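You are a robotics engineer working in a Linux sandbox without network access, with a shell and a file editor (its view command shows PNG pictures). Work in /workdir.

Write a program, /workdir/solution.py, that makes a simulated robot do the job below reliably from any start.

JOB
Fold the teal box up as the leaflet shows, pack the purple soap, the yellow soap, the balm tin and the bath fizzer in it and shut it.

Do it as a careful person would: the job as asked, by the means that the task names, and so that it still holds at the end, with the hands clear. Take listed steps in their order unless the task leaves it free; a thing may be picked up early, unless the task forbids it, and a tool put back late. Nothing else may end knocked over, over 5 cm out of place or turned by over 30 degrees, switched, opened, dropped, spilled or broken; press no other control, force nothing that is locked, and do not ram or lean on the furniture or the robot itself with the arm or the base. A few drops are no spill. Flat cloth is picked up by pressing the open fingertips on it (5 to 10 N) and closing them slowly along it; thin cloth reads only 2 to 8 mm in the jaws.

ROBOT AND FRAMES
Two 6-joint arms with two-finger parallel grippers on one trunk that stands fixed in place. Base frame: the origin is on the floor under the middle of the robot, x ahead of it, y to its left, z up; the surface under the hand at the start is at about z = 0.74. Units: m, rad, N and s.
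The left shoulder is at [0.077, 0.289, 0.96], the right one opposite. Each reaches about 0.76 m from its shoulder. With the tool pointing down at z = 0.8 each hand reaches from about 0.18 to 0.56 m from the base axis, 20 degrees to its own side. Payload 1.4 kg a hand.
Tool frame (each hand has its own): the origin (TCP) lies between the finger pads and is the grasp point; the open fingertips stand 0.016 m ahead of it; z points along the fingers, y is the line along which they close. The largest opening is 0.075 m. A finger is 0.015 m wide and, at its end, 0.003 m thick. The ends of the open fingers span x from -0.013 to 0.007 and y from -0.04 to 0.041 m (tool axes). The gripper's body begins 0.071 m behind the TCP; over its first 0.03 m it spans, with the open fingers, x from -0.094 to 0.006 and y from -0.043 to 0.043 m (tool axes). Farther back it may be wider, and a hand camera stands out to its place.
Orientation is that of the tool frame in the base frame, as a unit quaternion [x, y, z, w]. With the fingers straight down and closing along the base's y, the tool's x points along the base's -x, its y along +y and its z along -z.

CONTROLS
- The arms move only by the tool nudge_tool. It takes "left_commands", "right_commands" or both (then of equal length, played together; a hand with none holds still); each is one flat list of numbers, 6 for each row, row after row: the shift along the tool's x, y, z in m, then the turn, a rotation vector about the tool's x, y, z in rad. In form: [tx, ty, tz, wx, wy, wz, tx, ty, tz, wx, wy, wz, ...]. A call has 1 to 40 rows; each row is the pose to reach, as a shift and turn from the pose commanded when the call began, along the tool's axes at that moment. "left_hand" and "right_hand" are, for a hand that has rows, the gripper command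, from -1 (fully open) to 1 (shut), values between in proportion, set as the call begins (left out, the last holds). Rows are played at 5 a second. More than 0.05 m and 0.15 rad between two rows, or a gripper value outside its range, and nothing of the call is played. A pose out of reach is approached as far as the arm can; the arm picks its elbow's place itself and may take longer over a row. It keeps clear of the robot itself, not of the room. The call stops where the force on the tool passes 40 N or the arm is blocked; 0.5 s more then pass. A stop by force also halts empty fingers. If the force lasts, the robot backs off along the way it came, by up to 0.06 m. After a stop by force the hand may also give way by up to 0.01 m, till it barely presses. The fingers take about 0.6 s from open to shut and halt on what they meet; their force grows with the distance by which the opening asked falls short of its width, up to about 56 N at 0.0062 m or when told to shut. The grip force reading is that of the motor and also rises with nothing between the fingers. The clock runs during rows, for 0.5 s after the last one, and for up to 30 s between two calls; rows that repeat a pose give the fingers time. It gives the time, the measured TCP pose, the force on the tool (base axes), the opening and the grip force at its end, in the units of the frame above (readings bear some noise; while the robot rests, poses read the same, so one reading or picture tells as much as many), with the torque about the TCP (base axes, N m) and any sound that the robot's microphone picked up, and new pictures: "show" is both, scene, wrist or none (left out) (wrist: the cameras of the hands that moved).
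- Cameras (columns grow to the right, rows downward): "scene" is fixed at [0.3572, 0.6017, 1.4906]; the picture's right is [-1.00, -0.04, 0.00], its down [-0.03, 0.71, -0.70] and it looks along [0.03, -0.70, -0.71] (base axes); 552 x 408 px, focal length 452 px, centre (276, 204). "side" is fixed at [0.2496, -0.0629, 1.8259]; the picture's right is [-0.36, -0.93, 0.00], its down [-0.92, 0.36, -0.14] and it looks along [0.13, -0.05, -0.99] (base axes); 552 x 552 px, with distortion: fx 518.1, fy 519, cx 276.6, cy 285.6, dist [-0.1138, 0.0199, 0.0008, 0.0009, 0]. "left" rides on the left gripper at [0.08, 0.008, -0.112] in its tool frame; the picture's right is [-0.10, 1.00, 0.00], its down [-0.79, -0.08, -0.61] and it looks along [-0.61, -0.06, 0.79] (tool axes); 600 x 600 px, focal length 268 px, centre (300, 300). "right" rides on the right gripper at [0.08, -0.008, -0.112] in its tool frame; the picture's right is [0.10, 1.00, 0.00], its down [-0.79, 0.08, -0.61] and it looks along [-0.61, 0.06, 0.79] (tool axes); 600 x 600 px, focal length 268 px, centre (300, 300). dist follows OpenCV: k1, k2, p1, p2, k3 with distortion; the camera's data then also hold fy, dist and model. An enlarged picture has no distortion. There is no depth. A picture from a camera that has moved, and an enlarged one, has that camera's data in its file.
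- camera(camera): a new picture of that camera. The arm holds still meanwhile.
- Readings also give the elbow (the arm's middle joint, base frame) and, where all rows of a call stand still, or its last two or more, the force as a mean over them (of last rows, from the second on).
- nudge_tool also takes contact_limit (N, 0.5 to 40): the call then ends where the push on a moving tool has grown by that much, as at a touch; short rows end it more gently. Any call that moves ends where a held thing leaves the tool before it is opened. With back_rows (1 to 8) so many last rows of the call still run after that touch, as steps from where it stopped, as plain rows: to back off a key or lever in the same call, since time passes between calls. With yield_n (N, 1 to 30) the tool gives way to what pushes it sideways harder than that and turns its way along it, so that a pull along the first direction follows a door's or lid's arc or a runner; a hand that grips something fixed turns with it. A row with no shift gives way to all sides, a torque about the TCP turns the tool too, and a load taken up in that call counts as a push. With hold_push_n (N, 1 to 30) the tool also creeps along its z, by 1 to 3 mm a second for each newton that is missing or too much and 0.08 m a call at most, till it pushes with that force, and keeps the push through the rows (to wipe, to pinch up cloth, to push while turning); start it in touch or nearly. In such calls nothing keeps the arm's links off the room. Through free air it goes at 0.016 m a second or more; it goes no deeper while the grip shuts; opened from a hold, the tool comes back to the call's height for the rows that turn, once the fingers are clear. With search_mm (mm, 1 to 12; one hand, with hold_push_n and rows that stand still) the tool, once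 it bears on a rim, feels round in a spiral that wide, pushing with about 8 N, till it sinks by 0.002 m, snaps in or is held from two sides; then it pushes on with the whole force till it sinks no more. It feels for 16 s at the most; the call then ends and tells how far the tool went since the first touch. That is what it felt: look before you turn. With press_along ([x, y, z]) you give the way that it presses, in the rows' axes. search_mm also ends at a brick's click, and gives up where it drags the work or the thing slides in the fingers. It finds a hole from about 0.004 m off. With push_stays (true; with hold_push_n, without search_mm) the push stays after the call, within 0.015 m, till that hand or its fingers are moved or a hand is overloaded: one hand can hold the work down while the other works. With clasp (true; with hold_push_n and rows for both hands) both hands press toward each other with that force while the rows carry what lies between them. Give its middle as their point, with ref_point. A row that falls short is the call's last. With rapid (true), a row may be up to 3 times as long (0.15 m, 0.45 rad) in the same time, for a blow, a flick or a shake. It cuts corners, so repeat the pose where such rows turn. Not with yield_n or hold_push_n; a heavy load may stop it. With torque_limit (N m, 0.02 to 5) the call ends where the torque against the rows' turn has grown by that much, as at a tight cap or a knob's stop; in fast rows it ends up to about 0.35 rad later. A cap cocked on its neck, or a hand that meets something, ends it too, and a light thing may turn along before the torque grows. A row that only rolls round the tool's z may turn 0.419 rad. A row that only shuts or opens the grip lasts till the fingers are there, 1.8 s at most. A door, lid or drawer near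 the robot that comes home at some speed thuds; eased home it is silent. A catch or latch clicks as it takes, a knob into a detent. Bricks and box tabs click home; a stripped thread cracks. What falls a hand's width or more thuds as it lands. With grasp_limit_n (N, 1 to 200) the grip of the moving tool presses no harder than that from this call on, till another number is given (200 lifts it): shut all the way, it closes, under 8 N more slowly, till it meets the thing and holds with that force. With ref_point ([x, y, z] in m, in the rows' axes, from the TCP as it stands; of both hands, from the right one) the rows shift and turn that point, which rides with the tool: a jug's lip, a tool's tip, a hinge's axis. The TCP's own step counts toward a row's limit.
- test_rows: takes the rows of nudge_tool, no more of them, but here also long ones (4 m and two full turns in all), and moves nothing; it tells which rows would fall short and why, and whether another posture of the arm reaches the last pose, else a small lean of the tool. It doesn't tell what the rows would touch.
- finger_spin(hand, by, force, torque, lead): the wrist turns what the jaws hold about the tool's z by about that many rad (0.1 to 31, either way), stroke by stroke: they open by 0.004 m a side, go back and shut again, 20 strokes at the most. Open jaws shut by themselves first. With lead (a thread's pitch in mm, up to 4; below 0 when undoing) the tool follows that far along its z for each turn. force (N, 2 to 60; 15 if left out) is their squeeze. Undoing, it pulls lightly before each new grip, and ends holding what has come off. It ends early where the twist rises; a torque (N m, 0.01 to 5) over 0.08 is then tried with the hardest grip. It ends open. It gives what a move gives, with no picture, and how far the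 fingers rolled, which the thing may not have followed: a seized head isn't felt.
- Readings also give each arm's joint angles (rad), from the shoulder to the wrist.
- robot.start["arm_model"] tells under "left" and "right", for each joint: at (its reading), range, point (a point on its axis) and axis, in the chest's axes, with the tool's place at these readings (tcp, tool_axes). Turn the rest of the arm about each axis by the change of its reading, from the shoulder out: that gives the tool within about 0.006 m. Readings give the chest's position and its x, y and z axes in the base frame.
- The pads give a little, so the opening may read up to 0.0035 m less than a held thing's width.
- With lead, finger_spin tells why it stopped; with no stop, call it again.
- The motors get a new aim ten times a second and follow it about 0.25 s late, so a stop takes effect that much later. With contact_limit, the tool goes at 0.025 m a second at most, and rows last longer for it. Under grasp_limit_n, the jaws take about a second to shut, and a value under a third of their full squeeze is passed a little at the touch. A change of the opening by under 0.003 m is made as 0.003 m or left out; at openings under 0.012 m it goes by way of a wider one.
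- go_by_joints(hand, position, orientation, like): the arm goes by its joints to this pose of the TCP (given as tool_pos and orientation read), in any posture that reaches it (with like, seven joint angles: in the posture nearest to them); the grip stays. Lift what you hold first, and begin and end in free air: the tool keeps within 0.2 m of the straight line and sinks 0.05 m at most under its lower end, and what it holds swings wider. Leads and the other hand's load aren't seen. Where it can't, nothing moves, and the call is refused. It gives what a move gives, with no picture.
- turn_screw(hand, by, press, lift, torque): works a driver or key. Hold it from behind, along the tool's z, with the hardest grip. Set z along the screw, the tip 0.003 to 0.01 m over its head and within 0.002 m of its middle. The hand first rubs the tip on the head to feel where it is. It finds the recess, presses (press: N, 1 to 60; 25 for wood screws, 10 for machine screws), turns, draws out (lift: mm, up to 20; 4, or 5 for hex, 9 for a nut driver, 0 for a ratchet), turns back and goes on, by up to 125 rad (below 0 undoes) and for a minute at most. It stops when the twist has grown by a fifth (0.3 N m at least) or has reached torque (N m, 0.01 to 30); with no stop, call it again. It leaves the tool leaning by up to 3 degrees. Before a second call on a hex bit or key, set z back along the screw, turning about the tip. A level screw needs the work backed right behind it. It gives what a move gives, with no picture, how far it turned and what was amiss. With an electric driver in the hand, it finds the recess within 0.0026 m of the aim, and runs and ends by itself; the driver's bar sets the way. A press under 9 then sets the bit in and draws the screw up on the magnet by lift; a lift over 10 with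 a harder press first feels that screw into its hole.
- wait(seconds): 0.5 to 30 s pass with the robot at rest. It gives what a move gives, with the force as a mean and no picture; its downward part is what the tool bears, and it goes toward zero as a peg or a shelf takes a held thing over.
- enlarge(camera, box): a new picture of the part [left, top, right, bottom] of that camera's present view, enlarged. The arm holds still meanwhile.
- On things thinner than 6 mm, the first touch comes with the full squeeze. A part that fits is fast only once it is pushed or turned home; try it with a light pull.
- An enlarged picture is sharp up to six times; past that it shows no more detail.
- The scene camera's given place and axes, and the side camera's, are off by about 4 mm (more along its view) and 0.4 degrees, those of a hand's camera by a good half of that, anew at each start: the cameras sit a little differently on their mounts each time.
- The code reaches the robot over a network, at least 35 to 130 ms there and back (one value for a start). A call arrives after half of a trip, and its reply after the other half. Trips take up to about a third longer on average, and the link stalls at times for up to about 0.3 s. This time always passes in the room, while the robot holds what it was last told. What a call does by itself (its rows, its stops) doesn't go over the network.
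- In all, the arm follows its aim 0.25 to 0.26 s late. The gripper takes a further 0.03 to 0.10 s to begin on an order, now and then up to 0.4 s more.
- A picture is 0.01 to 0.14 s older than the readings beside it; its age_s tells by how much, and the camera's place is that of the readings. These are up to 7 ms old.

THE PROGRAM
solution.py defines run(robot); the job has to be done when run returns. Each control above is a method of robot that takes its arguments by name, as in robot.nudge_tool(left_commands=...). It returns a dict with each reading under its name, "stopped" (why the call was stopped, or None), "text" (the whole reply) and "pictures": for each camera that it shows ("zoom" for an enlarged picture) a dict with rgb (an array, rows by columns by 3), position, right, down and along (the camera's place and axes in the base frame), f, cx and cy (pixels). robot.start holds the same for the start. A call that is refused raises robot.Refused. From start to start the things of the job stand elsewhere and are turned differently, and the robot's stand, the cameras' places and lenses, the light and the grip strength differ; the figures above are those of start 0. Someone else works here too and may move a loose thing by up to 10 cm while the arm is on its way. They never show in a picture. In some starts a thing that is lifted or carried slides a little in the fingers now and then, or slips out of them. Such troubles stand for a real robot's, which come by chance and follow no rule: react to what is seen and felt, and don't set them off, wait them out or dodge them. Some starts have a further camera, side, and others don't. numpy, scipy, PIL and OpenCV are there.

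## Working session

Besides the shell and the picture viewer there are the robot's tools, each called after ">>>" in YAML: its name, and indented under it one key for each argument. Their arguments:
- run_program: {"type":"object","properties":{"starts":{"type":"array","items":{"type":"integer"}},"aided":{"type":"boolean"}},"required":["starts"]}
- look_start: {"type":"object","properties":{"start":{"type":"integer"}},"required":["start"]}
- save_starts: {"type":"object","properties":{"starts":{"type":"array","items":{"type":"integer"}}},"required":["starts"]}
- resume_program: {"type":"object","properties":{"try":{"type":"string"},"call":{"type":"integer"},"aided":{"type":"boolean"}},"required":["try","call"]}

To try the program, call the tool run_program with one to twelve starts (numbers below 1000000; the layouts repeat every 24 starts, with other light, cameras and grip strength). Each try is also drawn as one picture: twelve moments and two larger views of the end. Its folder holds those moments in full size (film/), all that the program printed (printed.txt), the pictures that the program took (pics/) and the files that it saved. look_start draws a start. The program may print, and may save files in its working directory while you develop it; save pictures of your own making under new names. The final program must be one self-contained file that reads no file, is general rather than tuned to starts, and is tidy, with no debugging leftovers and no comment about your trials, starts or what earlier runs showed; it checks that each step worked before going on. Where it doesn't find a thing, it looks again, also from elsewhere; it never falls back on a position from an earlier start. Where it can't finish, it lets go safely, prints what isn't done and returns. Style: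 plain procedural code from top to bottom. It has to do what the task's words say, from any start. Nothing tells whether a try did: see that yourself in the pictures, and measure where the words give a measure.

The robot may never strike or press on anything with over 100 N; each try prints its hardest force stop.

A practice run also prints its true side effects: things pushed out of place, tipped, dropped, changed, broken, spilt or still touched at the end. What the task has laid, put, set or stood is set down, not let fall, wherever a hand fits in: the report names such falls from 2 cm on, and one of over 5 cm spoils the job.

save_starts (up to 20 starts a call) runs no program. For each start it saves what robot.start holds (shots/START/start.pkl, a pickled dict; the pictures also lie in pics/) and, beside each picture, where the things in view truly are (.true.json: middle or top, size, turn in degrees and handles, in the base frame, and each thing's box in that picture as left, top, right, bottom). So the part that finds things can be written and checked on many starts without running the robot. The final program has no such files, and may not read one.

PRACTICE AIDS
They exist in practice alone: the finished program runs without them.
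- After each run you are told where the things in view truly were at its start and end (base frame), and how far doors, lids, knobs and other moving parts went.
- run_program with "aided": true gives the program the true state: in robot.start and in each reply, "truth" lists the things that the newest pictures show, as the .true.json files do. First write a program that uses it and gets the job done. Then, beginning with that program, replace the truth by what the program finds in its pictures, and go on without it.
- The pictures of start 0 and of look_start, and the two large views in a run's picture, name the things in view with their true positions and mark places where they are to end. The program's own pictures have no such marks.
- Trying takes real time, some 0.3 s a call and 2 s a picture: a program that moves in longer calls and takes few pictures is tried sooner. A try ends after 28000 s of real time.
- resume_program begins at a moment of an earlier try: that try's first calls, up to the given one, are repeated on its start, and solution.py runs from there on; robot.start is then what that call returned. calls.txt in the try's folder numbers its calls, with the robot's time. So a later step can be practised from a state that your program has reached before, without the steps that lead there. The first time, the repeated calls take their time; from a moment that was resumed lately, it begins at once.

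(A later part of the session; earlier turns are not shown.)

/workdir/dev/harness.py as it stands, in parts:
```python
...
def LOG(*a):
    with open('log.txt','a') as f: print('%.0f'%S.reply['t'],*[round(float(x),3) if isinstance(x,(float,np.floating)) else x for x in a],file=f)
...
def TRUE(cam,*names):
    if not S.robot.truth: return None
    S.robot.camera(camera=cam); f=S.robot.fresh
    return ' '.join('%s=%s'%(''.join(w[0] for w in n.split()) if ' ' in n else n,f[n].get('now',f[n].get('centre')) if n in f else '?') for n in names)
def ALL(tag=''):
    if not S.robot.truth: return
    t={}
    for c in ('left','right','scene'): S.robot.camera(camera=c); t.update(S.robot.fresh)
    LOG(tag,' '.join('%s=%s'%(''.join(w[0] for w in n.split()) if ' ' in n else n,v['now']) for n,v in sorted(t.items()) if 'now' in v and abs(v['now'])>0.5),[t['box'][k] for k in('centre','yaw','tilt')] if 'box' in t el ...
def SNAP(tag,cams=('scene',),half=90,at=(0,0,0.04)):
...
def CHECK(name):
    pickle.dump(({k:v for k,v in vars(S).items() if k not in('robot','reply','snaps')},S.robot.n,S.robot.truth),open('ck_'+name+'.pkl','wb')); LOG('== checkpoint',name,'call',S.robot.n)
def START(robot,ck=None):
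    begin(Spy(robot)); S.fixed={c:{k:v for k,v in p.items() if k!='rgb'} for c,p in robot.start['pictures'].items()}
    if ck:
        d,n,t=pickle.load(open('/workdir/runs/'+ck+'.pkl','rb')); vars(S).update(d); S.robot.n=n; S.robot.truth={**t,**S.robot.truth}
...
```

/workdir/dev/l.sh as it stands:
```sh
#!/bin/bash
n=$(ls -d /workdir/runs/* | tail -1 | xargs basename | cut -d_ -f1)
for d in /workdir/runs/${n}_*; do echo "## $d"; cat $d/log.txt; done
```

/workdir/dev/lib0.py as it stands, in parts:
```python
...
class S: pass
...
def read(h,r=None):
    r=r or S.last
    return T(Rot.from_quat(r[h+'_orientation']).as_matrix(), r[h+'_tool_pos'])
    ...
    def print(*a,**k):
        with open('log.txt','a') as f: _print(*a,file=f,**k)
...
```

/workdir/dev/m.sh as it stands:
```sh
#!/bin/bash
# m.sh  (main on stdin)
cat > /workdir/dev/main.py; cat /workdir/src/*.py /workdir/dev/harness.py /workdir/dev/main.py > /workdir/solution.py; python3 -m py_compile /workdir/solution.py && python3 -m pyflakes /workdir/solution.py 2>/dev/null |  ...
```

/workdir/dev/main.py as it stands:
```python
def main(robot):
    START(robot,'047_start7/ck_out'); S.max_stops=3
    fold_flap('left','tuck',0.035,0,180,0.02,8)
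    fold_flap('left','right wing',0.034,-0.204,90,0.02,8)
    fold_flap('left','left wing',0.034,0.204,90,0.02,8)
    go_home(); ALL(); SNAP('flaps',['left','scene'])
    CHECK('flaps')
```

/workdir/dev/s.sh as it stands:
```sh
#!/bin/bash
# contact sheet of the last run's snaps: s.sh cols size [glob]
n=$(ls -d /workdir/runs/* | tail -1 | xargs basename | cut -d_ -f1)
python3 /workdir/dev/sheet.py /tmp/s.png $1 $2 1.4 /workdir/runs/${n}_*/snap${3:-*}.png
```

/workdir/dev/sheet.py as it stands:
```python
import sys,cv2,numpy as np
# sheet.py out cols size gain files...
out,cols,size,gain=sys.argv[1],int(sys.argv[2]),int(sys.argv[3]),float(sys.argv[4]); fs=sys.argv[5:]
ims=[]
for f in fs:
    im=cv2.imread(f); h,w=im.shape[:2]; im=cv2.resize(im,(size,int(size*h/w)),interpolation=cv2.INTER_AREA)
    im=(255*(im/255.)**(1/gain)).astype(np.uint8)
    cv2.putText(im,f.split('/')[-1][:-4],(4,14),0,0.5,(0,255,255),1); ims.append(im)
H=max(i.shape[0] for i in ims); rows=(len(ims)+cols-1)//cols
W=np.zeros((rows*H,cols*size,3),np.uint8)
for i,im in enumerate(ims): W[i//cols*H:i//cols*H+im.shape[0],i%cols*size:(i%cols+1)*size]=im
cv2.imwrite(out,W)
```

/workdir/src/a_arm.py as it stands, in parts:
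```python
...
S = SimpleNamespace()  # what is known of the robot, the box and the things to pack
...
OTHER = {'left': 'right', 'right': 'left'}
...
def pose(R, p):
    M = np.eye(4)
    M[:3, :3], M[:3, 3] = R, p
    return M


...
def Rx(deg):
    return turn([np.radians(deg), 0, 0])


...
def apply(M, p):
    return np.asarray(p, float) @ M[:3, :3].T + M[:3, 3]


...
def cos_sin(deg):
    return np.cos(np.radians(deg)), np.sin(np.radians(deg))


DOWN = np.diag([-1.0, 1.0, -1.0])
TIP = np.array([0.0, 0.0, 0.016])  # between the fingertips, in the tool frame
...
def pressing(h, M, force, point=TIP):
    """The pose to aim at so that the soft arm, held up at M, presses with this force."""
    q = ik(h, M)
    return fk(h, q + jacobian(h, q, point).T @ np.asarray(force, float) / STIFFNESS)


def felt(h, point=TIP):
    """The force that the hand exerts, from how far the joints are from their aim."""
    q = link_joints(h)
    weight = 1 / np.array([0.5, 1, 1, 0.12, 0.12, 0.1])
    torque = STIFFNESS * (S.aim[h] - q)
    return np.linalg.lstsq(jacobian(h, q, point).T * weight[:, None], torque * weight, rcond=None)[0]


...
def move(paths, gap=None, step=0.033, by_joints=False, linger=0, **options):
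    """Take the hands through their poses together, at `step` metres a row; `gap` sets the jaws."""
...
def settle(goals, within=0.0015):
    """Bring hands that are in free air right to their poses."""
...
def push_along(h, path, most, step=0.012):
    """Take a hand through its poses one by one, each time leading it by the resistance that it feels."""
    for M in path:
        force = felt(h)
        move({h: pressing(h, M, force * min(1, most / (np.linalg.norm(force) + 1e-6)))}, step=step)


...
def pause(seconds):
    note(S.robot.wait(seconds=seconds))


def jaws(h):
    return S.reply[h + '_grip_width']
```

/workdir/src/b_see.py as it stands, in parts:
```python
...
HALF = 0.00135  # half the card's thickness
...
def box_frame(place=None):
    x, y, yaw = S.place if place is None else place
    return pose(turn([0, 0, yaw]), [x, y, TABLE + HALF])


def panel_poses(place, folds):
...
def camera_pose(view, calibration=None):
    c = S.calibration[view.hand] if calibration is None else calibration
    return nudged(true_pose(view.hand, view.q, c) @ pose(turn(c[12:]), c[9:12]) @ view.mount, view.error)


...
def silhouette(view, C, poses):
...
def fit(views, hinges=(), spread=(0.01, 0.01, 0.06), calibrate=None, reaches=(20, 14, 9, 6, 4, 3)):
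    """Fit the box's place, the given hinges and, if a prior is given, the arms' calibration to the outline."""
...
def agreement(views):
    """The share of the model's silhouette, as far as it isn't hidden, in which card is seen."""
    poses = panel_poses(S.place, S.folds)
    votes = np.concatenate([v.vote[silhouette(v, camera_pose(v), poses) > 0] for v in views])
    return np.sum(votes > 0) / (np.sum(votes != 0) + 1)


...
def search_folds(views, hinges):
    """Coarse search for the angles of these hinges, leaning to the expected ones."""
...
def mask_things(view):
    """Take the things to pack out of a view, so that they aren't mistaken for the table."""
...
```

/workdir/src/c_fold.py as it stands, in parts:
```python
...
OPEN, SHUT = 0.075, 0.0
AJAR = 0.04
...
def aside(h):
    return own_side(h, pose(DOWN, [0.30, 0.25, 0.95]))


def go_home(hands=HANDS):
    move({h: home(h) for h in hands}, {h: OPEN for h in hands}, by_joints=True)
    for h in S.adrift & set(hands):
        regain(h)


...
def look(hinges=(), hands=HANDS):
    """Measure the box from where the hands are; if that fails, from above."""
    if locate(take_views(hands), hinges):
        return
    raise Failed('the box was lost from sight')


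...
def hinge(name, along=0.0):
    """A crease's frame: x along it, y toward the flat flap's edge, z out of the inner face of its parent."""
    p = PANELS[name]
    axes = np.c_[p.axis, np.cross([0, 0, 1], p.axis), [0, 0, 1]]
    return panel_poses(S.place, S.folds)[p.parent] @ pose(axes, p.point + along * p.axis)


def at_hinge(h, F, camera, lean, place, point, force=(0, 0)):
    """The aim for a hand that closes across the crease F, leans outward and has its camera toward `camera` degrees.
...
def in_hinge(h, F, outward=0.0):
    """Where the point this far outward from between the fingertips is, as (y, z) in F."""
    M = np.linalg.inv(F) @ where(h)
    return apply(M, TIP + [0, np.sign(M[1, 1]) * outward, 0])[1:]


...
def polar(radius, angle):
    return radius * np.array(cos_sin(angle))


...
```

```bash
cd /workdir; cat src/b_see.py src/bb_things.py
```

```text
# ---------------------------------------------------------------- the box as a model
# Box frame: origin in the middle of the base, on the card's middle plane; x toward the lid, y to the left.

HALF = 0.00135  # half the card's thickness


def mirrored(points):
    return points + [(x, -y) for x, y in points[::-1]]


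def panel(parent, point, axis, corners):
    """A panel of the flat blank (given in mm) with points along the edges of both its faces."""
    p = np.array(corners) / 1000
    if np.sum(p[:, 0] * np.roll(p[:, 1], -1) - p[:, 1] * np.roll(p[:, 0], -1)) < 0:
        p = p[::-1]
    rim, along = [], []
    for a, b in zip(p, np.roll(p, -1, 0)):
        length = np.linalg.norm(b - a)
        count = max(1, round(length / 0.005))
        for z in (HALF, -HALF):
            rim += [[*(a + (b - a) * (i + 0.5) / count), z] for i in range(count)]
            along += [[*((b - a) / length), 0]] * count
    grid = np.mgrid[-0.17:0.3:0.014, -0.133:0.135:0.014].reshape(2, -1).T
    face = [[*g, 0] for g in grid if cv2.pointPolygonTest(np.float32(p * 1000), tuple(g * 1000), False) > 0]
    return SimpleNamespace(parent=parent, point=np.array([*point, 0]) / 1000, axis=np.array([*axis, 0.0]),
                           corners=p, rim=np.array(rim), along=np.array(along), face=np.array(face).reshape(-1, 3))


def blank():
    panels = {
        'base': panel(None, (0, 0), (1, 0), mirrored([(-76.5, 91.5), (76.5, 91.5)])),
        'front': panel('base', (-76.5, 0), (0, 1), mirrored([(-119.5, 92.5), (-76.5, 92.5)])),
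        'top': panel('front', (-119.5, 0), (0, 1), mirrored([(-126.5, 92.5), (-119.5, 92.5)])),
        'inner': panel('top', (-126.5, 0), (0, 1), mirrored(
            [(-167.5, 33), (-170.3, 33), (-170.3, 67), (-167.5, 67), (-167.5, 85.5), (-126.5, 88.5)])),
        'back': panel('base', (76.5, 0), (0, -1), mirrored([(76.5, 91.5), (120.5, 91.5)])),
        'lid': panel('back', (120.5, 0), (0, -1), mirrored([(120.5, 88), (263.5, 88)])),
        'tuck': panel('lid', (263.5, 0), (0, -1), mirrored([(263.5, 82), (298.6, 70.5)]))}
    wall = [(-74.4, 91.5), (74.4, 91.5), (74.4, 134.4), (-74.4, 134.4)]
    ear = [(73.3, 95), (124, 95), (124, 123), (105, 132.8), (73.3, 132.8)]
    wing = [(126.5, 88), (127.5, 94), (132, 101), (142.5, 109), (164, 122), (243.6, 122), (257, 88)]
    for h, s in SIGN.items():
        panels[h + ' side'] = panel('base', (0, 91.5 * s), (s, 0), [(x, s * y) for x, y in wall])
        panels[h + ' front ear'] = panel(h + ' side', (-73.3, 0), (0, 1), [(-x, s * y) for x, y in ear])
        panels[h + ' back ear'] = panel(h + ' side', (73.3, 0), (0, -1), [(x, s * y) for x, y in ear])
        panels[h + ' wing'] = panel('lid', (0, 88 * s), (s, 0), [(x, s * y) for x, y in wing])
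    return panels


PANELS = blank()


def box_frame(place=None):
    x, y, yaw = S.place if place is None else place
    return pose(turn([0, 0, yaw]), [x, y, TABLE + HALF])


def panel_poses(place, folds):
    poses = {'base': box_frame(place)}
    for name, p in PANELS.items():
        if p.parent:
            R = turn(p.axis * np.radians(folds.get(name, 0)))
            poses[name] = poses[p.parent] @ pose(R, p.point - R @ p.point)
    return poses


# ---------------------------------------------------------------- pictures

def make_view(h, picture):
    """A hand camera's picture, colour-balanced on the card and sorted into card, background and the rest."""
    rgb = cv2.GaussianBlur(picture['rgb'].astype(np.float32), (0, 0), 0.7)
    total = rgb.sum(2) + 12
    card = ((rgb[..., 1] - rgb[..., 0]) / total > 0.12) & ((rgb[..., 2] - rgb[..., 0]) / total > 0.08)
    if h not in S.balance and card.sum() > 3000:
        S.balance[h] = np.float32([40, 80, 74] / np.median(rgb[card], 0))
    rgb *= S.balance.get(h, 1)
    red, green, blue = cv2.split(rgb)
    total = red + green + blue + 12
    teal = np.minimum(green - red, 1.3 * (blue - red)) / total
    clear = (teal < 0.03) & ((((red - blue) / total > 0.125) & (total > 100)) | (total > 260))
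    given = pose(np.c_[picture['right'], picture['down'], picture['along']], picture['position'])
    return SimpleNamespace(hand=h, rgb=rgb, red=red, teal=teal, clear=np.float32(clear),
                           vote=np.float32(teal > 0.1) - clear, f=picture['f'],
                           centre=np.array([picture['cx'], picture['cy']]), q=link_joints(h),
                           mount=np.linalg.inv(reading(h)) @ given, error=np.zeros(6))


def take_views(hands=HANDS):
    return [make_view(h, S.robot.camera(camera=h)['pictures'][h]) for h in hands]


def camera_pose(view, calibration=None):
    c = S.calibration[view.hand] if calibration is None else calibration
    return nudged(true_pose(view.hand, view.q, c) @ pose(turn(c[12:]), c[9:12]) @ view.mount, view.error)


def nudged(C, e):
    return pose(turn(e[3:]) @ C[:3, :3], C[:3, 3] + e[:3])


def project(view, C, points):
    d = (points - C[:3, 3]) @ C[:3, :3]
    return d[..., :2] / np.maximum(d[..., 2:], 0.001) * view.f + view.centre


def lookup(image, uv):
    u, v = np.float32(uv[..., 0] - 0.5), np.float32(uv[..., 1] - 0.5)
    return cv2.remap(image, u, v, cv2.INTER_LINEAR, borderMode=cv2.BORDER_CONSTANT)


def in_front(corners, near=0.02):
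    """The part of a polygon, in camera axes, that lies in front of the camera."""
    if corners[:, 2].min() >= near:
        return corners
    kept = []
    for a, b in zip(corners, np.roll(corners, -1, 0)):
        if a[2] >= near:
            kept.append(a)
        if (a[2] >= near) != (b[2] >= near):
            kept.append(a + (b - a) * (near - a[2]) / (b[2] - a[2]))
    return np.array(kept)


def silhouette(view, C, poses):
    mask = np.zeros(view.red.shape, np.uint8)
    inverse = np.linalg.inv(C)
    for name, M in poses.items():
        A = inverse @ M
        for z in (HALF, -HALF):
            d = in_front(PANELS[name].corners @ A[:3, :2].T + z * A[:3, 2] + A[:3, 3])
            if len(d) > 2:
                uv = d[:, :2] / d[:, 2:] * view.f + view.centre - 0.5
                cv2.fillPoly(mask, [np.int32(np.round(uv * 16))], 1, shift=4)
    return mask


def find_edges(view, C, poses, reach):
    """For points on the model's outline: their panel, their place on it, the edge seen near by, its normal."""
    names = list(poses)
    which = np.concatenate([[i] * len(PANELS[n].rim) for i, n in enumerate(names)])
    local = np.concatenate([PANELS[n].rim for n in names])
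    points = np.concatenate([apply(poses[n], PANELS[n].rim) for n in names])
    twins = np.concatenate([apply(poses[n], PANELS[n].rim * [1, 1, -1]) for n in names])
    along = np.concatenate([PANELS[n].along @ poses[n][:3, :3].T for n in names])
    uv = project(view, C, points)
    t = project(view, C, points + 0.001 * along) - uv
    normal = np.c_[t[:, 1], -t[:, 0]] / (np.linalg.norm(t, axis=1, keepdims=True) + 1e-12)
    mask = silhouette(view, C, poses)
    size = np.array(mask.shape[::-1])

    def covered(distance):
        q = np.clip(uv + distance * normal, 0, size - 1).astype(int)
        return mask[q[:, 1], q[:, 0]] > 0

    normal[covered(2) & ~covered(-2)] *= -1
    keep = covered(-2) & ~covered(2) & ~covered(5) & ~covered(8) & (uv > 4).all(1) & (uv < size - 4).all(1)
    keep &= ((points - C[:3, 3]) @ C[:3, 2] > 0.03) & (((project(view, C, twins) - uv) * normal).sum(1) <= 0)
    which, local, uv, normal = which[keep], local[keep], uv[keep], normal[keep]
    if not keep.any():
        return which, local, uv, normal
    s = np.arange(-reach - 9, reach + 5)
    line = uv[:, None] + s[None, :, None] * normal[:, None]
    teal, clear, red = (lookup(image, line) for image in (view.teal, view.clear, view.red))
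    k = np.arange(9, len(s) - 4)
    good = (np.max([teal[:, k - d] for d in (2, 3, 5, 7, 9)], 0) > 0.1) & (clear[:, k - 3] < 0.5)
    good &= (clear[:, k + 3] > 0.5) & (clear[:, k + 4] > 0.5)
    rise = np.pad(red[:, 2:] - red[:, :-2], ((0, 0), (1, 1)))
    score = good * rise[:, k] * np.exp(-0.5 * (s[k] / (reach + 1)) ** 2)
    row, best = np.arange(len(uv)), k[score.argmax(1)]
    a, b, c = rise[row, best - 1], rise[row, best], rise[row, best + 1]
    offset = s[best] + np.clip(0.5 * (a - c) / np.minimum(a - 2 * b + c, -1e-3), -1, 1)
    found = score.max(1) > 5
    return which[found], local[found], (uv + offset[:, None] * normal)[found], normal[found]


def pose_stack(state, hinges):
    folds = {**S.folds, **dict(zip(hinges, np.degrees(state[3:])))}
    return panel_poses(state[:3], folds)


def fit(views, hinges=(), spread=(0.01, 0.01, 0.06), calibrate=None, reaches=(20, 14, 9, 6, 4, 3)):
    """Fit the box's place, the given hinges and, if a prior is given, the arms' calibration to the outline."""
    n = 3 + len(hinges)
    x = np.concatenate([S.place, np.radians([S.folds[k] for k in hinges]), *S.calibration.values(),
                        np.zeros(6 * len(views))])
    sigma = np.concatenate([spread, np.full(len(hinges), 0.15), *[calibrate or [1e-7] * 15] * 2,
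                            ([0.0012] * 3 + [0.004] * 3) * len(views)])
    start = x.copy()
    for view in views:
        view.error = np.zeros(6)
    for reach in reaches:
        poses = pose_stack(x[:n], hinges)
        edges = [find_edges(view, camera_pose(view), poses, reach) for view in views]
        for _ in range(2):
            stacks = [np.array(list(pose_stack(x[:n] + d, hinges).values())) for d in [0, *1e-5 * np.eye(n)]]
            H, g = np.diag(sigma ** -2.0), (x - start) / sigma ** 2
            for i, (view, (which, local, uv, normal)) in enumerate(zip(views, edges)):
                C = camera_pose(view)
                points = [np.einsum('nij,nj->ni', A[which, :3, :3], local) + A[which, :3, 3] for A in stacks]
                cameras = [nudged(C, d) for d in 1e-5 * np.eye(6)]
                columns = [*range(n), *range(n + 30 + 6 * i, n + 36 + 6 * i)]
                if calibrate:
                    cameras += [camera_pose(view, S.calibration[view.hand] + d) for d in 1e-5 * np.eye(15)]
                    columns += list(n + 15 * HANDS.index(view.hand) + np.arange(15))
                seen = [project(view, C, p) for p in points] + [project(view, D, points[0]) for D in cameras]
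                misses = ((np.array(seen) - uv) * normal).sum(2)
                J, scale = (misses[1:] - misses[0]).T / 1e-5, max(0.7, reach / 4)
                weight = 1 / (scale ** 2 + misses[0] ** 2)
                H[np.ix_(columns, columns)] += J.T @ (J * weight[:, None])
                g[columns] += J.T @ (weight * misses[0])
                view.matches = int(np.sum(np.abs(misses[0]) < 1))
            x = x - np.linalg.solve(H, g)
            S.calibration = {h: x[n + 15 * i:n + 15 * i + 15] for i, h in enumerate(HANDS)}
            for i, view in enumerate(views):
                view.error = x[n + 30 + 6 * i:n + 36 + 6 * i]
    S.place = x[:3]
    S.folds.update(zip(hinges, np.degrees(x[3:n])))


def agreement(views):
    """The share of the model's silhouette, as far as it isn't hidden, in which card is seen."""
    poses = panel_poses(S.place, S.folds)
    votes = np.concatenate([v.vote[silhouette(v, camera_pose(v), poses) > 0] for v in views])
    return np.sum(votes > 0) / (np.sum(votes != 0) + 1)


def search_place(views, reach, swing):
    """Coarse search for the box's place round the one last known."""
    poses = panel_poses((0, 0, 0), S.folds)
    points = np.concatenate([apply(poses[n], PANELS[n].face) for n in PANELS])
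    for step in (0.02, 0.006):
        shifts = np.mgrid[-reach:reach + 1e-6:step, -reach:reach + 1e-6:step].reshape(2, -1).T + S.place[:2]
        best = []
        for yaw in S.place[2] + np.arange(-swing, swing + 1e-6, 5 * step):
            trial = points @ turn([0, 0, yaw]).T + np.c_[shifts, np.zeros(len(shifts))][:, None]
            score = sum(lookup(v.vote, project(v, camera_pose(v), trial)).sum(1) for v in views)
            best.append((score.max(), *shifts[score.argmax()], yaw))
        S.place = np.array(max(best)[1:])
        reach, swing = 0.024, 0.12


def search_folds(views, hinges):
    """Coarse search for the angles of these hinges, leaning to the expected ones."""
    expected = dict(S.folds)
    cameras = [camera_pose(v) for v in views]

    def score(name, angle):
        poses = panel_poses(S.place, {**S.folds, name: angle})
        seen = sum(np.sum(v.vote[silhouette(v, C, poses) > 0]) for v, C in zip(views, cameras))
        return seen - 1.5 * abs(angle - expected[name])

    for name in list(hinges) * min(2, len(hinges)):
        S.folds[name] = max([expected[name], *range(0, 121, 6)], key=lambda angle: score(name, angle))


def mask_things(view):
    """Take the things to pack out of a view, so that they aren't mistaken for the table."""
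    for name, (x, y, yaw) in S.things.items():
        points = (THINGS[name].seen * [1.3, 1.4, 1]) @ turn([0, 0, yaw]).T + [x, y, TABLE]
        uv = project(view, camera_pose(view), np.r_[points, points - [0, 0, 0.02]])
        if np.abs(uv).max() < 2000:
            for image in (view.vote, view.clear):
                cv2.fillConvexPoly(image, cv2.convexHull(np.int32(uv)), 0)


def locate(views, hinges=()):
    """Update the box's place and these hinges from the views; False if the model doesn't match them."""
    place, folds = S.place, dict(S.folds)
    for view in views:
        mask_things(view)
    for reach, swing in ((0, 0), (0.06, 0.3), (0.16, 0.8)):
        S.place, S.folds = place, dict(folds)
        if reach:
            search_place(views, reach, swing)
        fit(views, reaches=(20, 14, 9))
        search_folds(views, hinges)
        fit(views, hinges, reaches=(14, 9, 6, 4, 3))
        if agreement(views) > 0.96 and sum(v.matches for v in views) > 60:
            return True
    S.place, S.folds = place, folds
    return False


def mount_error(views):
    """How far the camera is from its given place on the hand, judged by where it shows the open fingertips."""
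    view = views[0]
    finger = np.mean([v.vote != 0 for v in views], 0) < 0.4
    tips = []
    for u, v in project(view, view.mount, np.array([[0.006, 0.039, 0.016], [0.006, -0.039, 0.016]])).astype(int):
        rows, columns = np.nonzero(finger[v - 12:v + 25, u - 15:u + 15])
        if len(rows) < 60:
            return np.zeros(3)
        tips.append([u - 14.5 + np.average(columns, weights=np.clip(rows[30] + 1 - rows, 0, None)),
                     v - 11.5 + rows[:30].mean()])
    rays = np.c_[(tips - view.centre) / view.f, [1, 1]] @ view.mount[:3, :3].T
    rays /= rays[:, 2:]
    seen = view.mount[:3, 3] + rays.mean(0) * 0.078 / (rays[0, 1] - rays[1, 1])
    return np.clip([0.0046, -0.0002, 0.0113] - seen, -0.007, 0.007)


def calibrate(views):
    """Find the flat blank and, with it as the target, each arm's joint, base and camera errors."""
    S.place, S.folds = np.array([0.4, 0.0, 0.0]), {name: 0.0 for name in PANELS}
    S.calibration = {h: np.zeros(15) for h in HANDS}
    for h in HANDS:
        S.calibration[h][9:12] = mount_error([v for v in views if v.hand == h])
    search_place(views[:4], 0.2, 1.2)
    prior = [0.03] * 6 + [0.006] * 3 + [0.001] * 3 + [0.004] * 3
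    fit(views, spread=(0.03, 0.03, 0.2), calibrate=prior, reaches=(45, 35, 25, 18, 12, 8, 5, 4, 3))
    return all(agreement([v]) > 0.9 for v in views) and np.median([v.matches for v in views]) > 60


# ---------------------------------------------------------------- the things to pack, in pictures

def outline(length, width, radius, heights):
    """Points round a thing with rounded corners, at these heights above its foot."""
    points = []
    for angle in np.arange(7.5, 360, 15):
        way = np.array(cos_sin(angle))
        points += [[*(np.sign(way) * [length / 2 - radius, width / 2 - radius] + radius * way), z] for z in heights]
    return np.array(points)


THINGS = {
    'purple soap': SimpleNamespace(width=0.042, long=True, seen=outline(0.0635, 0.0395, 0.004, (0.002, 0.021))),
    'yellow soap': SimpleNamespace(width=0.042, long=True, seen=outline(0.0635, 0.0395, 0.004, (0.002, 0.021))),
    'balm tin': SimpleNamespace(width=0.043, long=False, seen=outline(0.043, 0.043, 0.0215, (0.02,))),
    'bath fizzer': SimpleNamespace(width=0.046, long=False, seen=outline(0.045, 0.045, 0.0225, (0.002, 0.023)))}
WAYS = np.array(cos_sin(np.arange(0, 360, 15)))


def colour_masks(view):
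    """Where each thing's colour is in a view, and where there is bare table or card."""
    logs = np.log(view.rgb + 4)
    red, blue = logs[..., 0] - logs[..., 1], logs[..., 2] - logs[..., 1]
    green = view.rgb[..., 1]
    wood = (red > 0.1) & (red < 0.33) & (blue < -0.28) & (blue > -0.65) & (green > 30)
    card = view.teal > 0.08
    light = np.float32(wood * green + card * 1.3 * green)
    light = (cv2.blur(light, (91, 91)) + 1) / (cv2.blur(np.float32(wood | card), (91, 91)) + 0.01)
    return {'purple soap': (blue > 0.1) & (red > 0.08),
            'yellow soap': (blue < -0.78) & (green > 0.5 * light),
            'balm tin': (blue > -0.27) & (np.abs(red - 0.04) < 0.13) & (green > light),
            'bath fizzer': (red > 0.25) & (blue > -0.22) & (blue < 0.1) & (green > 0.4 * light),
            'wood': wood, 'ground': wood | card}


def on_level(view, C, uv, z):
    """The point at this height that a pixel shows."""
    ray = C[:3, :3] @ [*(uv - view.centre) / view.f, 1]
    return C[:3, 3] + ray * (z - C[2, 3]) / min(ray[2], -0.01)


def fit_thing(view, C, name, hull):
    """The place (x, y, yaw) at which the thing has this outline in the view, and the misfit in metres."""
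    start = on_level(view, C, hull.mean(0), TABLE + 0.015)
    scale = (start - C[:3, 3]) @ C[:3, 2] / view.f
    target = (hull @ WAYS).max(0)

    def misses(x):
        points = THINGS[name].seen @ turn([0, 0, x[2]]).T + [x[0], x[1], TABLE]
        return scale * ((project(view, C, points) @ WAYS).max(0) - target)

    x = min(([*start[:2], yaw] for yaw in np.arange(0, 3.1, 0.26)), key=lambda x: np.std(misses(x)))
    for _ in range(4):
        J = np.array([(misses(x + d) - misses(x)) / 1e-4 for d in 1e-4 * np.eye(3)]).T
        x = x - np.linalg.solve(J.T @ J + 1e-5 * np.eye(3), J.T @ misses(x))
    return x, np.sqrt(np.mean(misses(x) ** 2)), scale


def spot_things(views):
    """The best sighting of each thing that lies in full view on the table or the card."""
    best = {}
    for view in views:
        C, masks = camera_pose(view), colour_masks(view)
        for name in THINGS:
            mask = cv2.morphologyEx(np.uint8(masks[name]), cv2.MORPH_CLOSE, np.ones((5, 5), np.uint8))
            for contour in cv2.findContours(mask, cv2.RETR_EXTERNAL, cv2.CHAIN_APPROX_SIMPLE)[0]:
                hull = cv2.convexHull(contour)
                if not 100 < cv2.contourArea(hull) < 30000 or hull.min() < 2 or hull.max() > len(mask) - 3:
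                    continue
                hull = hull[:, 0] + 0.5
                place, misfit, scale = fit_thing(view, C, name, hull)
                ring = hull[(hull @ WAYS).argmax(0)] + WAYS.T * 0.007 / scale
                free = lookup(np.float32(masks['ground']), ring[None]).mean()
                doubt = misfit + 2 * scale + 0.008 * (1 - free)
                if misfit < 0.0023 and free > 0.75 and 0.1 < place[0] < 0.8 and doubt < best.get(name, [1])[0]:
                    best[name] = doubt, place
    return {name: place for name, (_, place) in best.items()}
```

```bash
cd /workdir; cat src/d_carry.py; ls runs | tail -20; ls start0/pics; ls shots/7 shots/7/pics
```

```text
# ---------------------------------------------------------------- moving the things

PAD = np.array([-0.003, 0.0, 0.009])  # the middle of a grip on a thing, in the tool frame
CAMERA, BODY = np.array([0.1, 0.0, -0.112]), np.array([-0.094, 0.0, -0.09])
PARKING = {'left': [(0.29, 0.44), (0.39, 0.44), (0.29, 0.54), (0.39, 0.54)],
           'right': [(0.29, -0.31), (0.29, -0.41), (0.39, -0.31), (0.39, -0.41)]}


def find_thing(name):
    """Look for a thing from above its side of the table, and from elsewhere if it isn't there."""
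    for R, place in ((DOWN, (0.38, 0.30, 0.97)), (Ry(-30) @ DOWN, (0.52, 0.2, 0.95)),
                     (Rz(-60) @ DOWN, (0.33, 0.42, 0.94)), (Rz(-90) @ DOWN, (0.36, 0.12, 0.94)),
                     (Rz(40) @ Ry(-20) @ DOWN, (0.46, 0.36, 0.95)), (DOWN, (0.30, 0.14, 0.95))):
        move({h: own_side(h, pose(R, place)) for h in HANDS}, {h: OPEN for h in HANDS}, by_joints=True, linger=1)
        seen = spot_things(take_views())
        S.things.update(seen)
        if name in seen:
            return
    raise Failed(f'the {name} was not found')


def grasp(place, camera, lean, height=0.0):
    """The fingers round a thing at this place, with the camera toward `camera` degrees."""
    R = Rz(camera - 180) @ DOWN @ Ry(lean)
    return pose(R, [place[0], place[1], TABLE + 0.014 + height] - R @ PAD)


def best_camera(h, name, place, lean, aligned):
    """The cost and the camera's direction of the handiest grasp at a place; `aligned` keeps it along the yaw."""
    inward = 180 + np.degrees(np.arctan2(place[1] - 0.3 * SIGN[h], place[0] - 0.06))
    rolls = (np.degrees(place[2]) - inward + 90) % 180 - 90 + np.array([-180, 0, 180]) if aligned else range(-120, 121, 10)

    def cost(roll):
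        M = grasp(place, inward + roll, lean)
        margin = min(reach_margin(h, M), reach_margin(h, shifted(M, [0, 0, 0.07])))
        ahead = apply(M, [CAMERA, BODY])[:, 0]
        tips = apply(M, [[0, 0.043, 0], [0, -0.043, 0]])[:, :2]
        room = min([np.linalg.norm(tips - p[:2], axis=1).min() for n, p in S.things.items() if n != name] + [0.05])
        return (0.02 * abs(roll) + 100 * (abs(roll) > 150) + 3 * max(0, 4 - margin) + 0.2 * max(0, 18 - margin)
                + 1000 * (max(0, 0.18 - ahead.min()) + 0.05 - room) + 100 * (h == 'right') * max(0, ahead.max() - 0.48))

    return min((cost(roll), inward + roll) for roll in rolls)


def plan_carry(h, name, goal, packing):
    """The lean of the hand and the camera's directions at the start and at the goal."""
    plans = []
    for lean in (0,) if packing else (0, 15, -15, 30, -30):
        first = best_camera(h, name, S.things[name], lean, THINGS[name].long)
        last = best_camera(h, name, goal, lean, THINGS[name].long or packing)
        plans.append((first[0] + last[0] + 0.1 * abs(lean), lean, first[1], last[1]))
    return min(plans)[1:]


def pick_up(h, name, goal, packing):
    """Look at the thing from close by and grip it. Gives the plan for carrying it."""
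    for _ in range(4):
        place = S.things[name]
        lean, camera, _ = plan_carry(h, name, goal, packing)
        move({h: grasp(place, camera, lean, 0.07)}, {h: OPEN}, by_joints=True, linger=1)
        seen = spot_things(take_views([h]))
        S.things.update(seen)
        if name not in seen:
            find_thing(name)
        elif np.linalg.norm(seen[name][:2] - place[:2]) < 0.012:
            break
    else:
        raise Failed(f'the {name} could not be measured')
    lean, camera, last = plan_carry(h, name, goal, packing)
    move({h: grasp(S.things[name], camera, lean, 0.06)}, by_joints=True)
    move({h: grasp(S.things[name], camera, lean)}, step=0.02, linger=1)
    move({}, {h: SHUT}, linger=3, grasp_limit_n=15)
    LOG('gripped', name, S.things[name], lean, round(camera), round(last), jaws(h), apply(where(h), PAD), S.reply[h + '_finger_force'])
    if abs(jaws(h) - THINGS[name].width) > 0.006:
        raise Failed(f'the {name} is not between the fingers')
    return lean, camera, last


def carry(h, name, goal, gate=None):
    """Carry a thing low over the table and set it down at the goal (x, y, yaw).

    A gate is the way into the box: a point outside it, a point inside it and the height between them."""
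    lean, first, last = pick_up(h, name, goal, gate is not None)
    start, steps = S.things[name], np.linspace(0, 1, 9)
    places = start[:2] + steps[:, None] * ((gate[0] if gate else goal)[:2] - start[:2])
    crowded = any(np.linalg.norm(places - p[:2], axis=1).min() < 0.08 for n, p in S.things.items() if n != name)
    path = [grasp(p, first + t * (last - first), lean, 0.034 if crowded else 0.014) for p, t in zip(places, steps)]
    if gate:
        path += [grasp(p, last, lean, gate[2]) for p in (gate[0], gate[0], gate[1], goal)]
    move({h: path}, step=0.025)
    move({h: grasp(goal, last, lean, 0.002 if gate else -0.001)}, step=0.012, linger=1)
    LOG('down', name, jaws(h), apply(where(h), PAD), felt(h).round(1))
    move({}, {h: THINGS[name].width + 0.011}, linger=1, grasp_limit_n=200)
    move({h: grasp(goal, last, lean, 0.08)}, step=0.025)
    S.things[name] = goal


def parked(place):
    return place[0] < 0.42 and (place[1] > 0.41 or place[1] < -0.28)


def park(name):
    """Move a thing to the side, out of the way of the box."""
    if name not in S.things:
        find_thing(name)
    if not parked(S.things[name]):
        h = 'left' if S.things[name][1] > 0 else 'right'
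        others = np.array([p[:2] for n, p in S.things.items() if n != name] + [(0, 0)])
        spot = max(PARKING[h], key=lambda p: min(0.09, np.linalg.norm(others - p, axis=1).min()))
        carry(h, name, np.array([*spot, 0.0]))
        go_home([h])


def back_off():
    """Let go of whatever is held and take both hands up and home."""
    move({}, {h: min(OPEN, jaws(h) + 0.014) for h in HANDS}, linger=2, grasp_limit_n=200)
    rise(HANDS)
    go_home()


def persist(step, *args, tries=3):
    """Do a step; where it fails, back off and try again."""
    for left in range(tries - 1, -1, -1):
        try:
            return step(*args)
        except Failed as failure:
            LOG('!!FAILED', step.__name__, args, failure)
            if not left:
                raise
            back_off()


def clear_table(views):
    S.things = spot_things(views)
    for name in sorted(THINGS, key=lambda n: -abs(S.things.get(n, [0, 1])[1])):
        persist(park, name, tries=5)


SLOTS = {'left': [(0.031, 0.042), (0.031, -0.034)], 'right': [(-0.02, 0.042), (-0.02, -0.034)]}


def packed(name):
    x, y, _ = apply(np.linalg.inv(box_frame()), [*S.things[name][:2], TABLE])
    return abs(x) < 0.05 and abs(y) < 0.065


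def pack(name):
    """Put a thing in a free quarter of the box: over the front wall from the right, between the ears from the left."""
    look(hands=HANDS)
    B, h = box_frame(), 'left' if S.things[name][1] > S.place[1] else 'right'
    others = np.array([p[:2] for n, p in S.things.items() if n != name])
    x, y = max(SLOTS[h] + SLOTS[OTHER[h]],
               key=lambda p: min(0.045, np.linalg.norm(others - apply(B, [*p, 0])[:2], axis=1).min()))
    lane, height = (0, 0.036) if h == 'left' else (y, 0.05)
    goal = np.array([*apply(B, [x, y, 0])[:2], S.place[2] + np.pi / 2])
    move({OTHER[h]: aside(OTHER[h])}, by_joints=True)
    carry(h, name, goal, (apply(B, [0.125 * SIGN[h], lane, 0]), apply(B, [x, lane, 0]), height))
    go_home()


def pack_things():
    for name in sorted(THINGS, key=lambda n: abs(S.things[n][1])):
        persist(pack, name, tries=5)
033_start6
033_start7
033_start8
034_start7
034_start8
035_start7
035_start8
036_start7
037_start7
038_start7
039_start7
040_start7
041_start7
042_start7
043_start7
044_start7
045_start7
046_start7
047_start7
048_start7
000_left.json
000_left.png
000_right.json
000_right.png
000_scene.json
000_scene.png
000_side.json
000_side.png
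shots/7:
pics
start.pkl

shots/7/pics:
000_left.json
000_left.png
000_left.true.json
000_right.json
000_right.png
000_right.true.json
000_scene.json
000_scene.png
000_scene.true.json
000_side.json
000_side.png
000_side.true.json
```

View /workdir/start0/pics/000_scene.png

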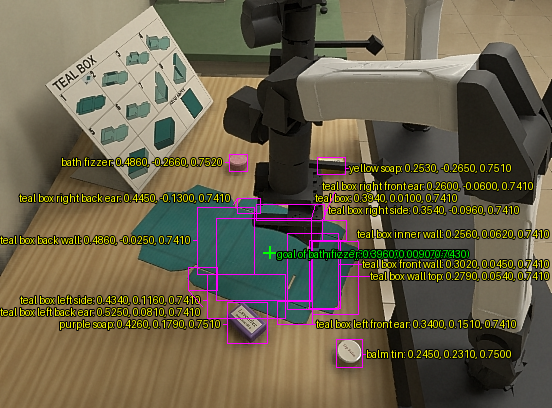

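```bash
cd /workdir; cp -r src /tmp/src_bak1; cat > src/e_lid.py <<'EOF'


# ---------------------------------------------------------------- the lid

def crease2(h, name, width, along, camera):
    """Break the crease of a flap that lies flat.

    One fingertip holds the card down inside the crease, the other is squeezed on the flap's edge and rolls it up."""
    def astride(gap, roll, height=0.0, force=(0, 0), share=0.0):
        span = gap + 0.004
        place = np.array([width - 0.068, HALF + height]) + share * polar(span, roll)
        return at_hinge(h, hinge(name, along), camera, -roll, place, ((share - 0.5) * span, 0), force)

    move({h: astride(OPEN, -2, 0.06), OTHER[h]: aside(OTHER[h])}, {h: OPEN}, by_joints=True, grasp_limit_n=200)
    look([name], [h])
    move({h: astride(OPEN, -2, 0.008)}, step=0.02)
    settle({h: astride(OPEN, -2, 0.008)})
    move({h: [astride(OPEN, -2, 0, (0, -n), 0.5) for n in (0, 8, 22)]}, step=0.01, linger=1)
    move({h: astride(0.066, -2, 0, (0, -22), 0.5)}, {h: 0.035}, linger=4, grasp_limit_n=16)
    for roll in (2, 8, 15):
        move({h: astride(jaws(h), roll, 0, (-2, -24))}, step=0.006)
    LOG(name, jaws(h), TRUE(h, name))
    move({h: astride(0.066, 6, 0, (0, -8))}, step=0.012)
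    move({h: astride(0.07, 2, 0.002)}, {h: OPEN}, step=0.012, grasp_limit_n=200)
    move({h: astride(OPEN, -2, 0.06)})
    S.folds[name] = 12
    look([name], [h])
    LOG('creased', S.folds[name], TRUE(h, name))


def holder_at(x, y, lean):
    def holder(h, height=0.0, force=0.0):
        B = box_frame()
        R = Rx(lean) @ DOWN
        return pressing(h, pose(R, apply(B, [x, y, HALF + 0.002 + height]) - R @ TIP), [0, 0, -force])
    return holder


def fold_over2(h, name, width, along, camera, holder, seconds, lean=14):
    """Take a creased flap up by its edge, fold it far past upright and keep it there, so that it stays up."""
    g, F, low = OTHER[h], hinge(name, along), 0.62 * width

    def finger(y, z, force=(0, 0)):
        return at_hinge(h, F, camera, lean, (y, z), (AJAR / 2, 0), force)

    def on_edge(angle):
        c, s = cos_sin(angle)
        return finger(width * c, min(low, width * (s - 0.25)))

    def on_face(angle):
        c, s = cos_sin(angle)
        return finger(low * c + HALF * s, low * s - HALF * c)

    move({h: finger(width + 0.01, 0.06), g: holder(g, 0.07)}, {h: AJAR, g: SHUT}, by_joints=True)
    move({h: [finger(width + 0.01, 0.012), finger(width + 0.008, 0)], g: [holder(g, 0.012), holder(g)]}, step=0.018)
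    move({h: finger(width, -0.0005), g: holder(g, 0, 18)}, step=0.012)
    move({h: [finger(width - 0.001, 0, (-2, 0)), finger(width - 0.005, 0.005, (-4, 0))]}, step=0.01)
    for M in [on_edge(a) for a in (40, 55, 70)] + [on_face(a) for a in (85, 102, 118, 132, 146, 160, 172)]:
        push_along(h, [M], 13)
        LOG('up', TRUE(h, name), in_hinge(h, F, AJAR / 2), felt(h).round(1))
    SNAP(name.replace(' ', ''), at=(0.19, 0, 0.03))
    pause(seconds)
    move({h: [on_face(a) for a in (150, 125, 100, 75)] + [finger(0.016, low), finger(0.016, 0.07)],
          g: [holder(g, 0, 18)] * 4 + [holder(g), holder(g, 0.07)]}, step=0.02)
    S.folds[name] = 88
    look([name])
    LOG('set', name, S.folds[name], S.place, TRUE(h, name))
EOF
dev/m.sh <<'EOF'
def main(robot):
    START(robot,'047_start7/ck_out'); S.max_stops=3
    S.folds.update({'left side':89,'right side':89,'left front ear':90,'right front ear':90})
    for name,w,al,cam,hold,lean in (('tuck',0.035,0,180,(0.15,0,35),14),('right wing',0.034,-0.21,90,(0.16,0.04,40),14),('left wing',0.034,0.21,90,(0.145,-0.04,42),6)):
        crease2('left',name,w,al,cam)
        fold_over2('left',name,w,al,cam,holder_at(*hold),6,lean)
        CHECK(name.replace(' ',''))
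    go_home(); ALL(); SNAP('end',at=(0.1,0,0.03),half=120); CHECK('flaps')
EOF
```

```text
(no output)
```

>>> resume_program:
  try: "047_start7"
  call: 474
  aided: true

```text
start 7: the program ran to its end; ended at 655 s after 48 calls; force stops 0; side effects: none; picture: runs/049_start7/film.png
truly, at the start (base frame, m): teal box middle [0.338, -0.02, 0.741], turned -121.0 degrees; purple soap middle [0.295, 0.186, 0.751], turned -87.0 degrees; teal box inside top [0.339, -0.021, 0.743], turned -121.0 degrees; yellow soap middle [0.467, -0.314, 0.751], turned 113.0 degrees; balm tin middle [0.441, 0.221, 0.75], turned -100.0 degrees; bath fizzer middle [0.371, -0.275, 0.752], turned 64.0 degrees; teal box wall top middle [0.232, 0.043, 0.741], turned to -0.0 degrees (shut 90.0, open 0.0); teal box front wall middle [0.253, 0.031, 0.741], turned to -0.0 degrees (shut 90.0, open 0.0); teal box inner wall middle [0.211, 0.056, 0.741], turned to 0.0 degrees (shut 90.0, open 0.0); teal box left front ear middle [0.31, 0.128, 0.741], turned to -0.0 degrees (shut 90.0, open 0.0); teal box left side middle [0.396, 0.077, 0.741], turned to 0.0 degrees (shut 90.0, open 0.0); teal box right front ear middle [0.193, -0.065, 0.741], turned to -0.0 degrees (shut 90.0, open 0.0); teal box right side middle [0.279, -0.117, 0.741], turned to 0.0 degrees (shut 90.0, open 0.0); teal box right back ear middle [0.363, -0.167, 0.741], turned to 0.0 degrees (shut 90.0, open 0.0); teal box back wall middle [0.422, -0.071, 0.741], turned to -0.0 degrees (shut 90.0, open 0.0); teal box left back ear middle [0.479, 0.026, 0.741], turned to 0.0 degrees (shut 90.0, open 0.0)
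truly, at the end (base frame, m): teal box middle [0.373, -0.015, 0.741], turned 1.0 degrees; purple soap middle [0.335, 0.02, 0.754], turned 2.0 degrees; teal box inside top [0.373, -0.013, 0.743], turned 1.0 degrees; yellow soap middle [0.412, -0.031, 0.754], turned -178.0 degrees; balm tin middle [0.416, 0.024, 0.753], turned -77.0 degrees; bath fizzer middle [0.334, -0.035, 0.755], turned 59.0 degrees; teal box right lid wing middle [0.472, 0.182, 0.742], turned to 0.2 degrees (shut 90.0, open 0.0); teal box lid flap middle [0.367, 0.245, 0.759], turned to 99.0 degrees (shut 90.0, open 0.0); teal box lid middle [0.369, 0.177, 0.742], turned to 0.0 degrees (shut 90.0, open 0.0); teal box right back ear middle [0.439, 0.062, 0.763], turned to 85.2 degrees (shut 90.0, open 0.0); teal box back wall middle [0.371, 0.084, 0.741], turned to -0.0 degrees (shut 90.0, open 0.0); teal box left lid wing middle [0.266, 0.177, 0.742], turned to 0.1 degrees (shut 90.0, open 0.0); teal box right side middle [0.465, -0.012, 0.763], turned to 89.1 degrees (shut 90.0, open 0.0); teal box left back ear middle [0.304, 0.059, 0.763], turned to 85.4 degrees (shut 90.0, open 0.0); teal box wall top middle [0.375, -0.088, 0.785], turned to 89.3 degrees (shut 90.0, open 0.0); teal box front wall middle [0.375, -0.091, 0.763], turned to 89.3 degrees (shut 90.0, open 0.0)
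truly, parts that move: teal box wall top turns from 90 (shut) to 0 (open) degrees: -0 at the start, -0 to 89.3 on the way, 89.3 at the end; teal box front wall turns from 90 (shut) to 0 (open) degrees: -0 at the start, -0 to 89.3 on the way, 89.3 at the end; teal box inner wall turns from 90 (shut) to 0 (open) degrees: 0 at the start, 0 to 89.7 on the way, 89.7 at the end; teal box left front ear turns from 90 (shut) to 0 (open) degrees: -0 at the start, -0 to -0 on the way, -0 at the end; teal box left side turns from 90 (shut) to 0 (open) degrees: 0 at the start, 0 to 89.2 on the way, 89.1 at the end; teal box right front ear turns from 90 (shut) to 0 (open) degrees: -0 at the start, -0 to -0 on the way, -0 at the end; teal box right side turns from 90 (shut) to 0 (open) degrees: 0 at the start, 0 to 89.2 on the way, 89.1 at the end; teal box right back ear turns from 90 (shut) to 0 (open) degrees: 0 at the start, 0 to 85.2 on the way, 85.2 at the end
```

```bash
cd /workdir; dev/l.sh; dev/s.sh 2 500
```

```text
## /workdir/runs/049_start7
616 tuck 0.064 tuck=33.2
620 creased 12.418 tuck=13.1
631 up tuck=35.4 [0.0268 0.0109] [-0.  -3.5  2.4]
632 up tuck=54.7 [0.0194 0.0193] [ 0.2 -3.3  2.8]
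633 up tuck=68.5 [0.0117 0.0238] [ 0.5 -3.4  1.3]
634 up tuck=76.5 [0.0064 0.0232] [ 0.6 -4.3 -0.1]
635 up tuck=95.9 [-0.0022  0.0238] [ 0.9 -4.8 -1. ]
636 up tuck=117.7 [-0.0112  0.0219] [ 1.3 -4.6 -1.8]
637 up tuck=131.3 [-0.0164  0.0186] [ 1.7 -4.2 -2. ]
638 up tuck=140.9 [-0.0197  0.0158] [ 2.  -4.  -2.9]
639 up tuck=155.7 [-0.0237  0.0106] [ 2.3 -3.4 -3.1]
640 up tuck=166.6 [-0.0254  0.0062] [ 2.6 -2.7 -3.6]
650 set tuck 103.881 [ 0.3728 -0.0148  1.5826] tuck=99.0
650 == checkpoint tuck call 520
655 Traceback (most recent call last):
  File "solution.py", line 1319, in run
    try: main(robot)
         ~~~~^^^^^^^
  File "solution.py", line 1335, in main
    crease2('left',name,w,al,cam)
    ~~~~~~~^^^^^^^^^^^^^^^^^^^^^^
  File "solution.py", line 1219, in crease2
    look([name], [h])
    ~~~~^^^^^^^^^^^^^
  File "solution.py", line 699, in look
    raise Failed('the box was lost from sight')
<run_path>.Failed: the box was lost from sight
```

```bash
cd /workdir; ls runs/049_start7/pics | tail -4; python3 dev/sheet.py /tmp/s.png 2 600 1.3 $(ls runs/049_start7/pics/*left.png | tail -1) runs/049_start7/snap01*.png; tail -3 runs/049_start7/calls.txt | cut -c1-200
```

```text
578_left.json
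578_left.png
580_left.json
580_left.png
520 651.0 s camera
521 654.8 s nudge_tool
522 654.9 s camera
```

View /tmp/s.png

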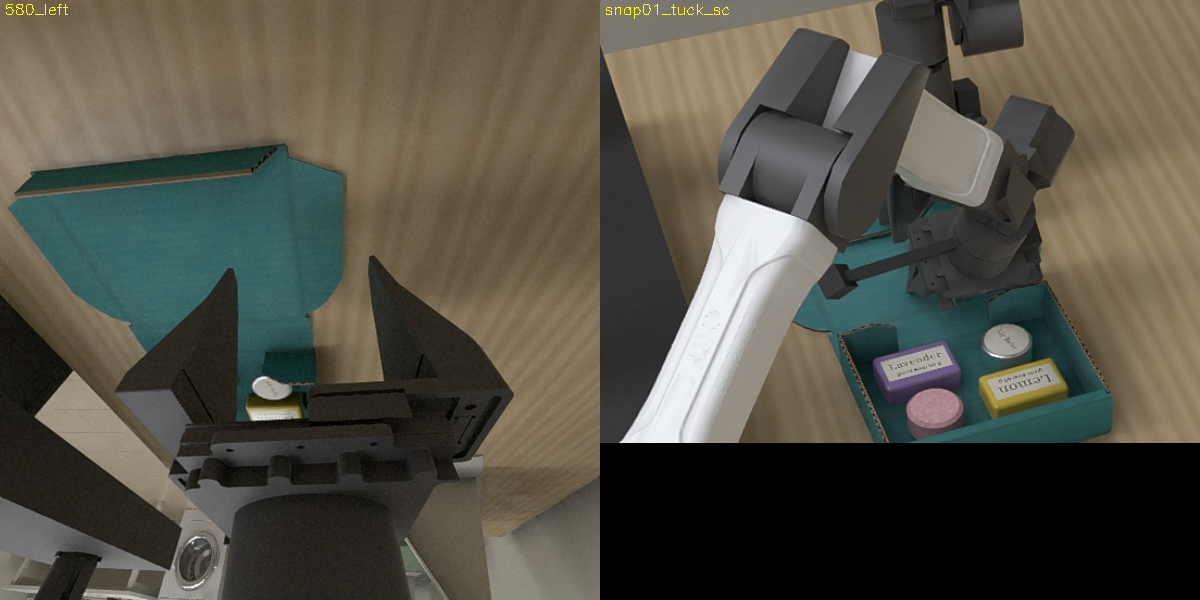

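```bash
cd /workdir; cat >> dev/harness.py <<'EOF'
_locate = locate
def locate(views, hinges=()):
    import copy
    before = copy.deepcopy({k: v for k, v in vars(S).items() if k not in ('robot', 'reply')})
    raw = copy.deepcopy(views)
    ok = _locate(views, hinges)
    a = agreement(views) if ok else 0
    if not ok or a < 0.975 or sum(v.matches for v in views) < 80:
        LOG('!!LOOK', ok, a, [v.matches for v in views], 'call', S.robot.n)
        if not ok: pickle.dump((before, raw, hinges), open('look%d.pkl' % S.robot.n, 'wb'))
    return ok
EOF
cat > dev/lk.py <<'EOF'
import sys, pickle, glob
exec(''.join(open(f).read() for f in sorted(glob.glob('/workdir/src/*.py'))))
np.set_printoptions(precision=4, suppress=True, linewidth=200)
before, views, hinges = pickle.load(open(sys.argv[1], 'rb'))
vars(S).update(before)
def draw(tag):
    out = []
    for v in views:
        im = np.uint8(np.clip(v.rgb * 1.3, 0, 255))[..., ::-1].copy()
        m = silhouette(v, camera_pose(v), panel_poses(S.place, S.folds))
        im[(m > 0) & (v.vote < 0)] = (0, 0, 255)
        cv2.drawContours(im, cv2.findContours(m, cv2.RETR_LIST, cv2.CHAIN_APPROX_NONE)[0], -1, (0, 255, 255), 1)
        out.append(im)
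    return np.hstack(out)
print(S.place, {k: round(v) for k, v in S.folds.items() if v}, hinges)
for v in views: mask_things(v)
a = draw('a')
fit(views, reaches=(20, 14, 9)); print(S.place)
search_folds(views, hinges)
fit(views, hinges, reaches=(14, 9, 6, 4, 3))
print(S.place, {k: round(S.folds[k]) for k in hinges}, agreement(views), [v.matches for v in views])
im = np.hstack([a, draw('b')]) if len(views) == 1 else draw('b')
cv2.imwrite('/tmp/s.png', im)
EOF
dev/m.sh <<'EOF'
def main(robot):
    START(robot,'049_start7/ck_tuck'); S.max_stops=3
    for name,w,al,cam,hold,lean in (('right wing',0.034,-0.21,90,(0.16,0.04,40),14),('left wing',0.034,0.21,90,(0.145,-0.04,42),6)):
        crease2('left',name,w,al,cam)
        fold_over2('left',name,w,al,cam,holder_at(*hold),6,lean)
        CHECK(name.replace(' ',''))
    go_home(); ALL(); SNAP('end',at=(0.1,0,0.03),half=120); CHECK('flaps')
EOF
```

```text
(no output)
```

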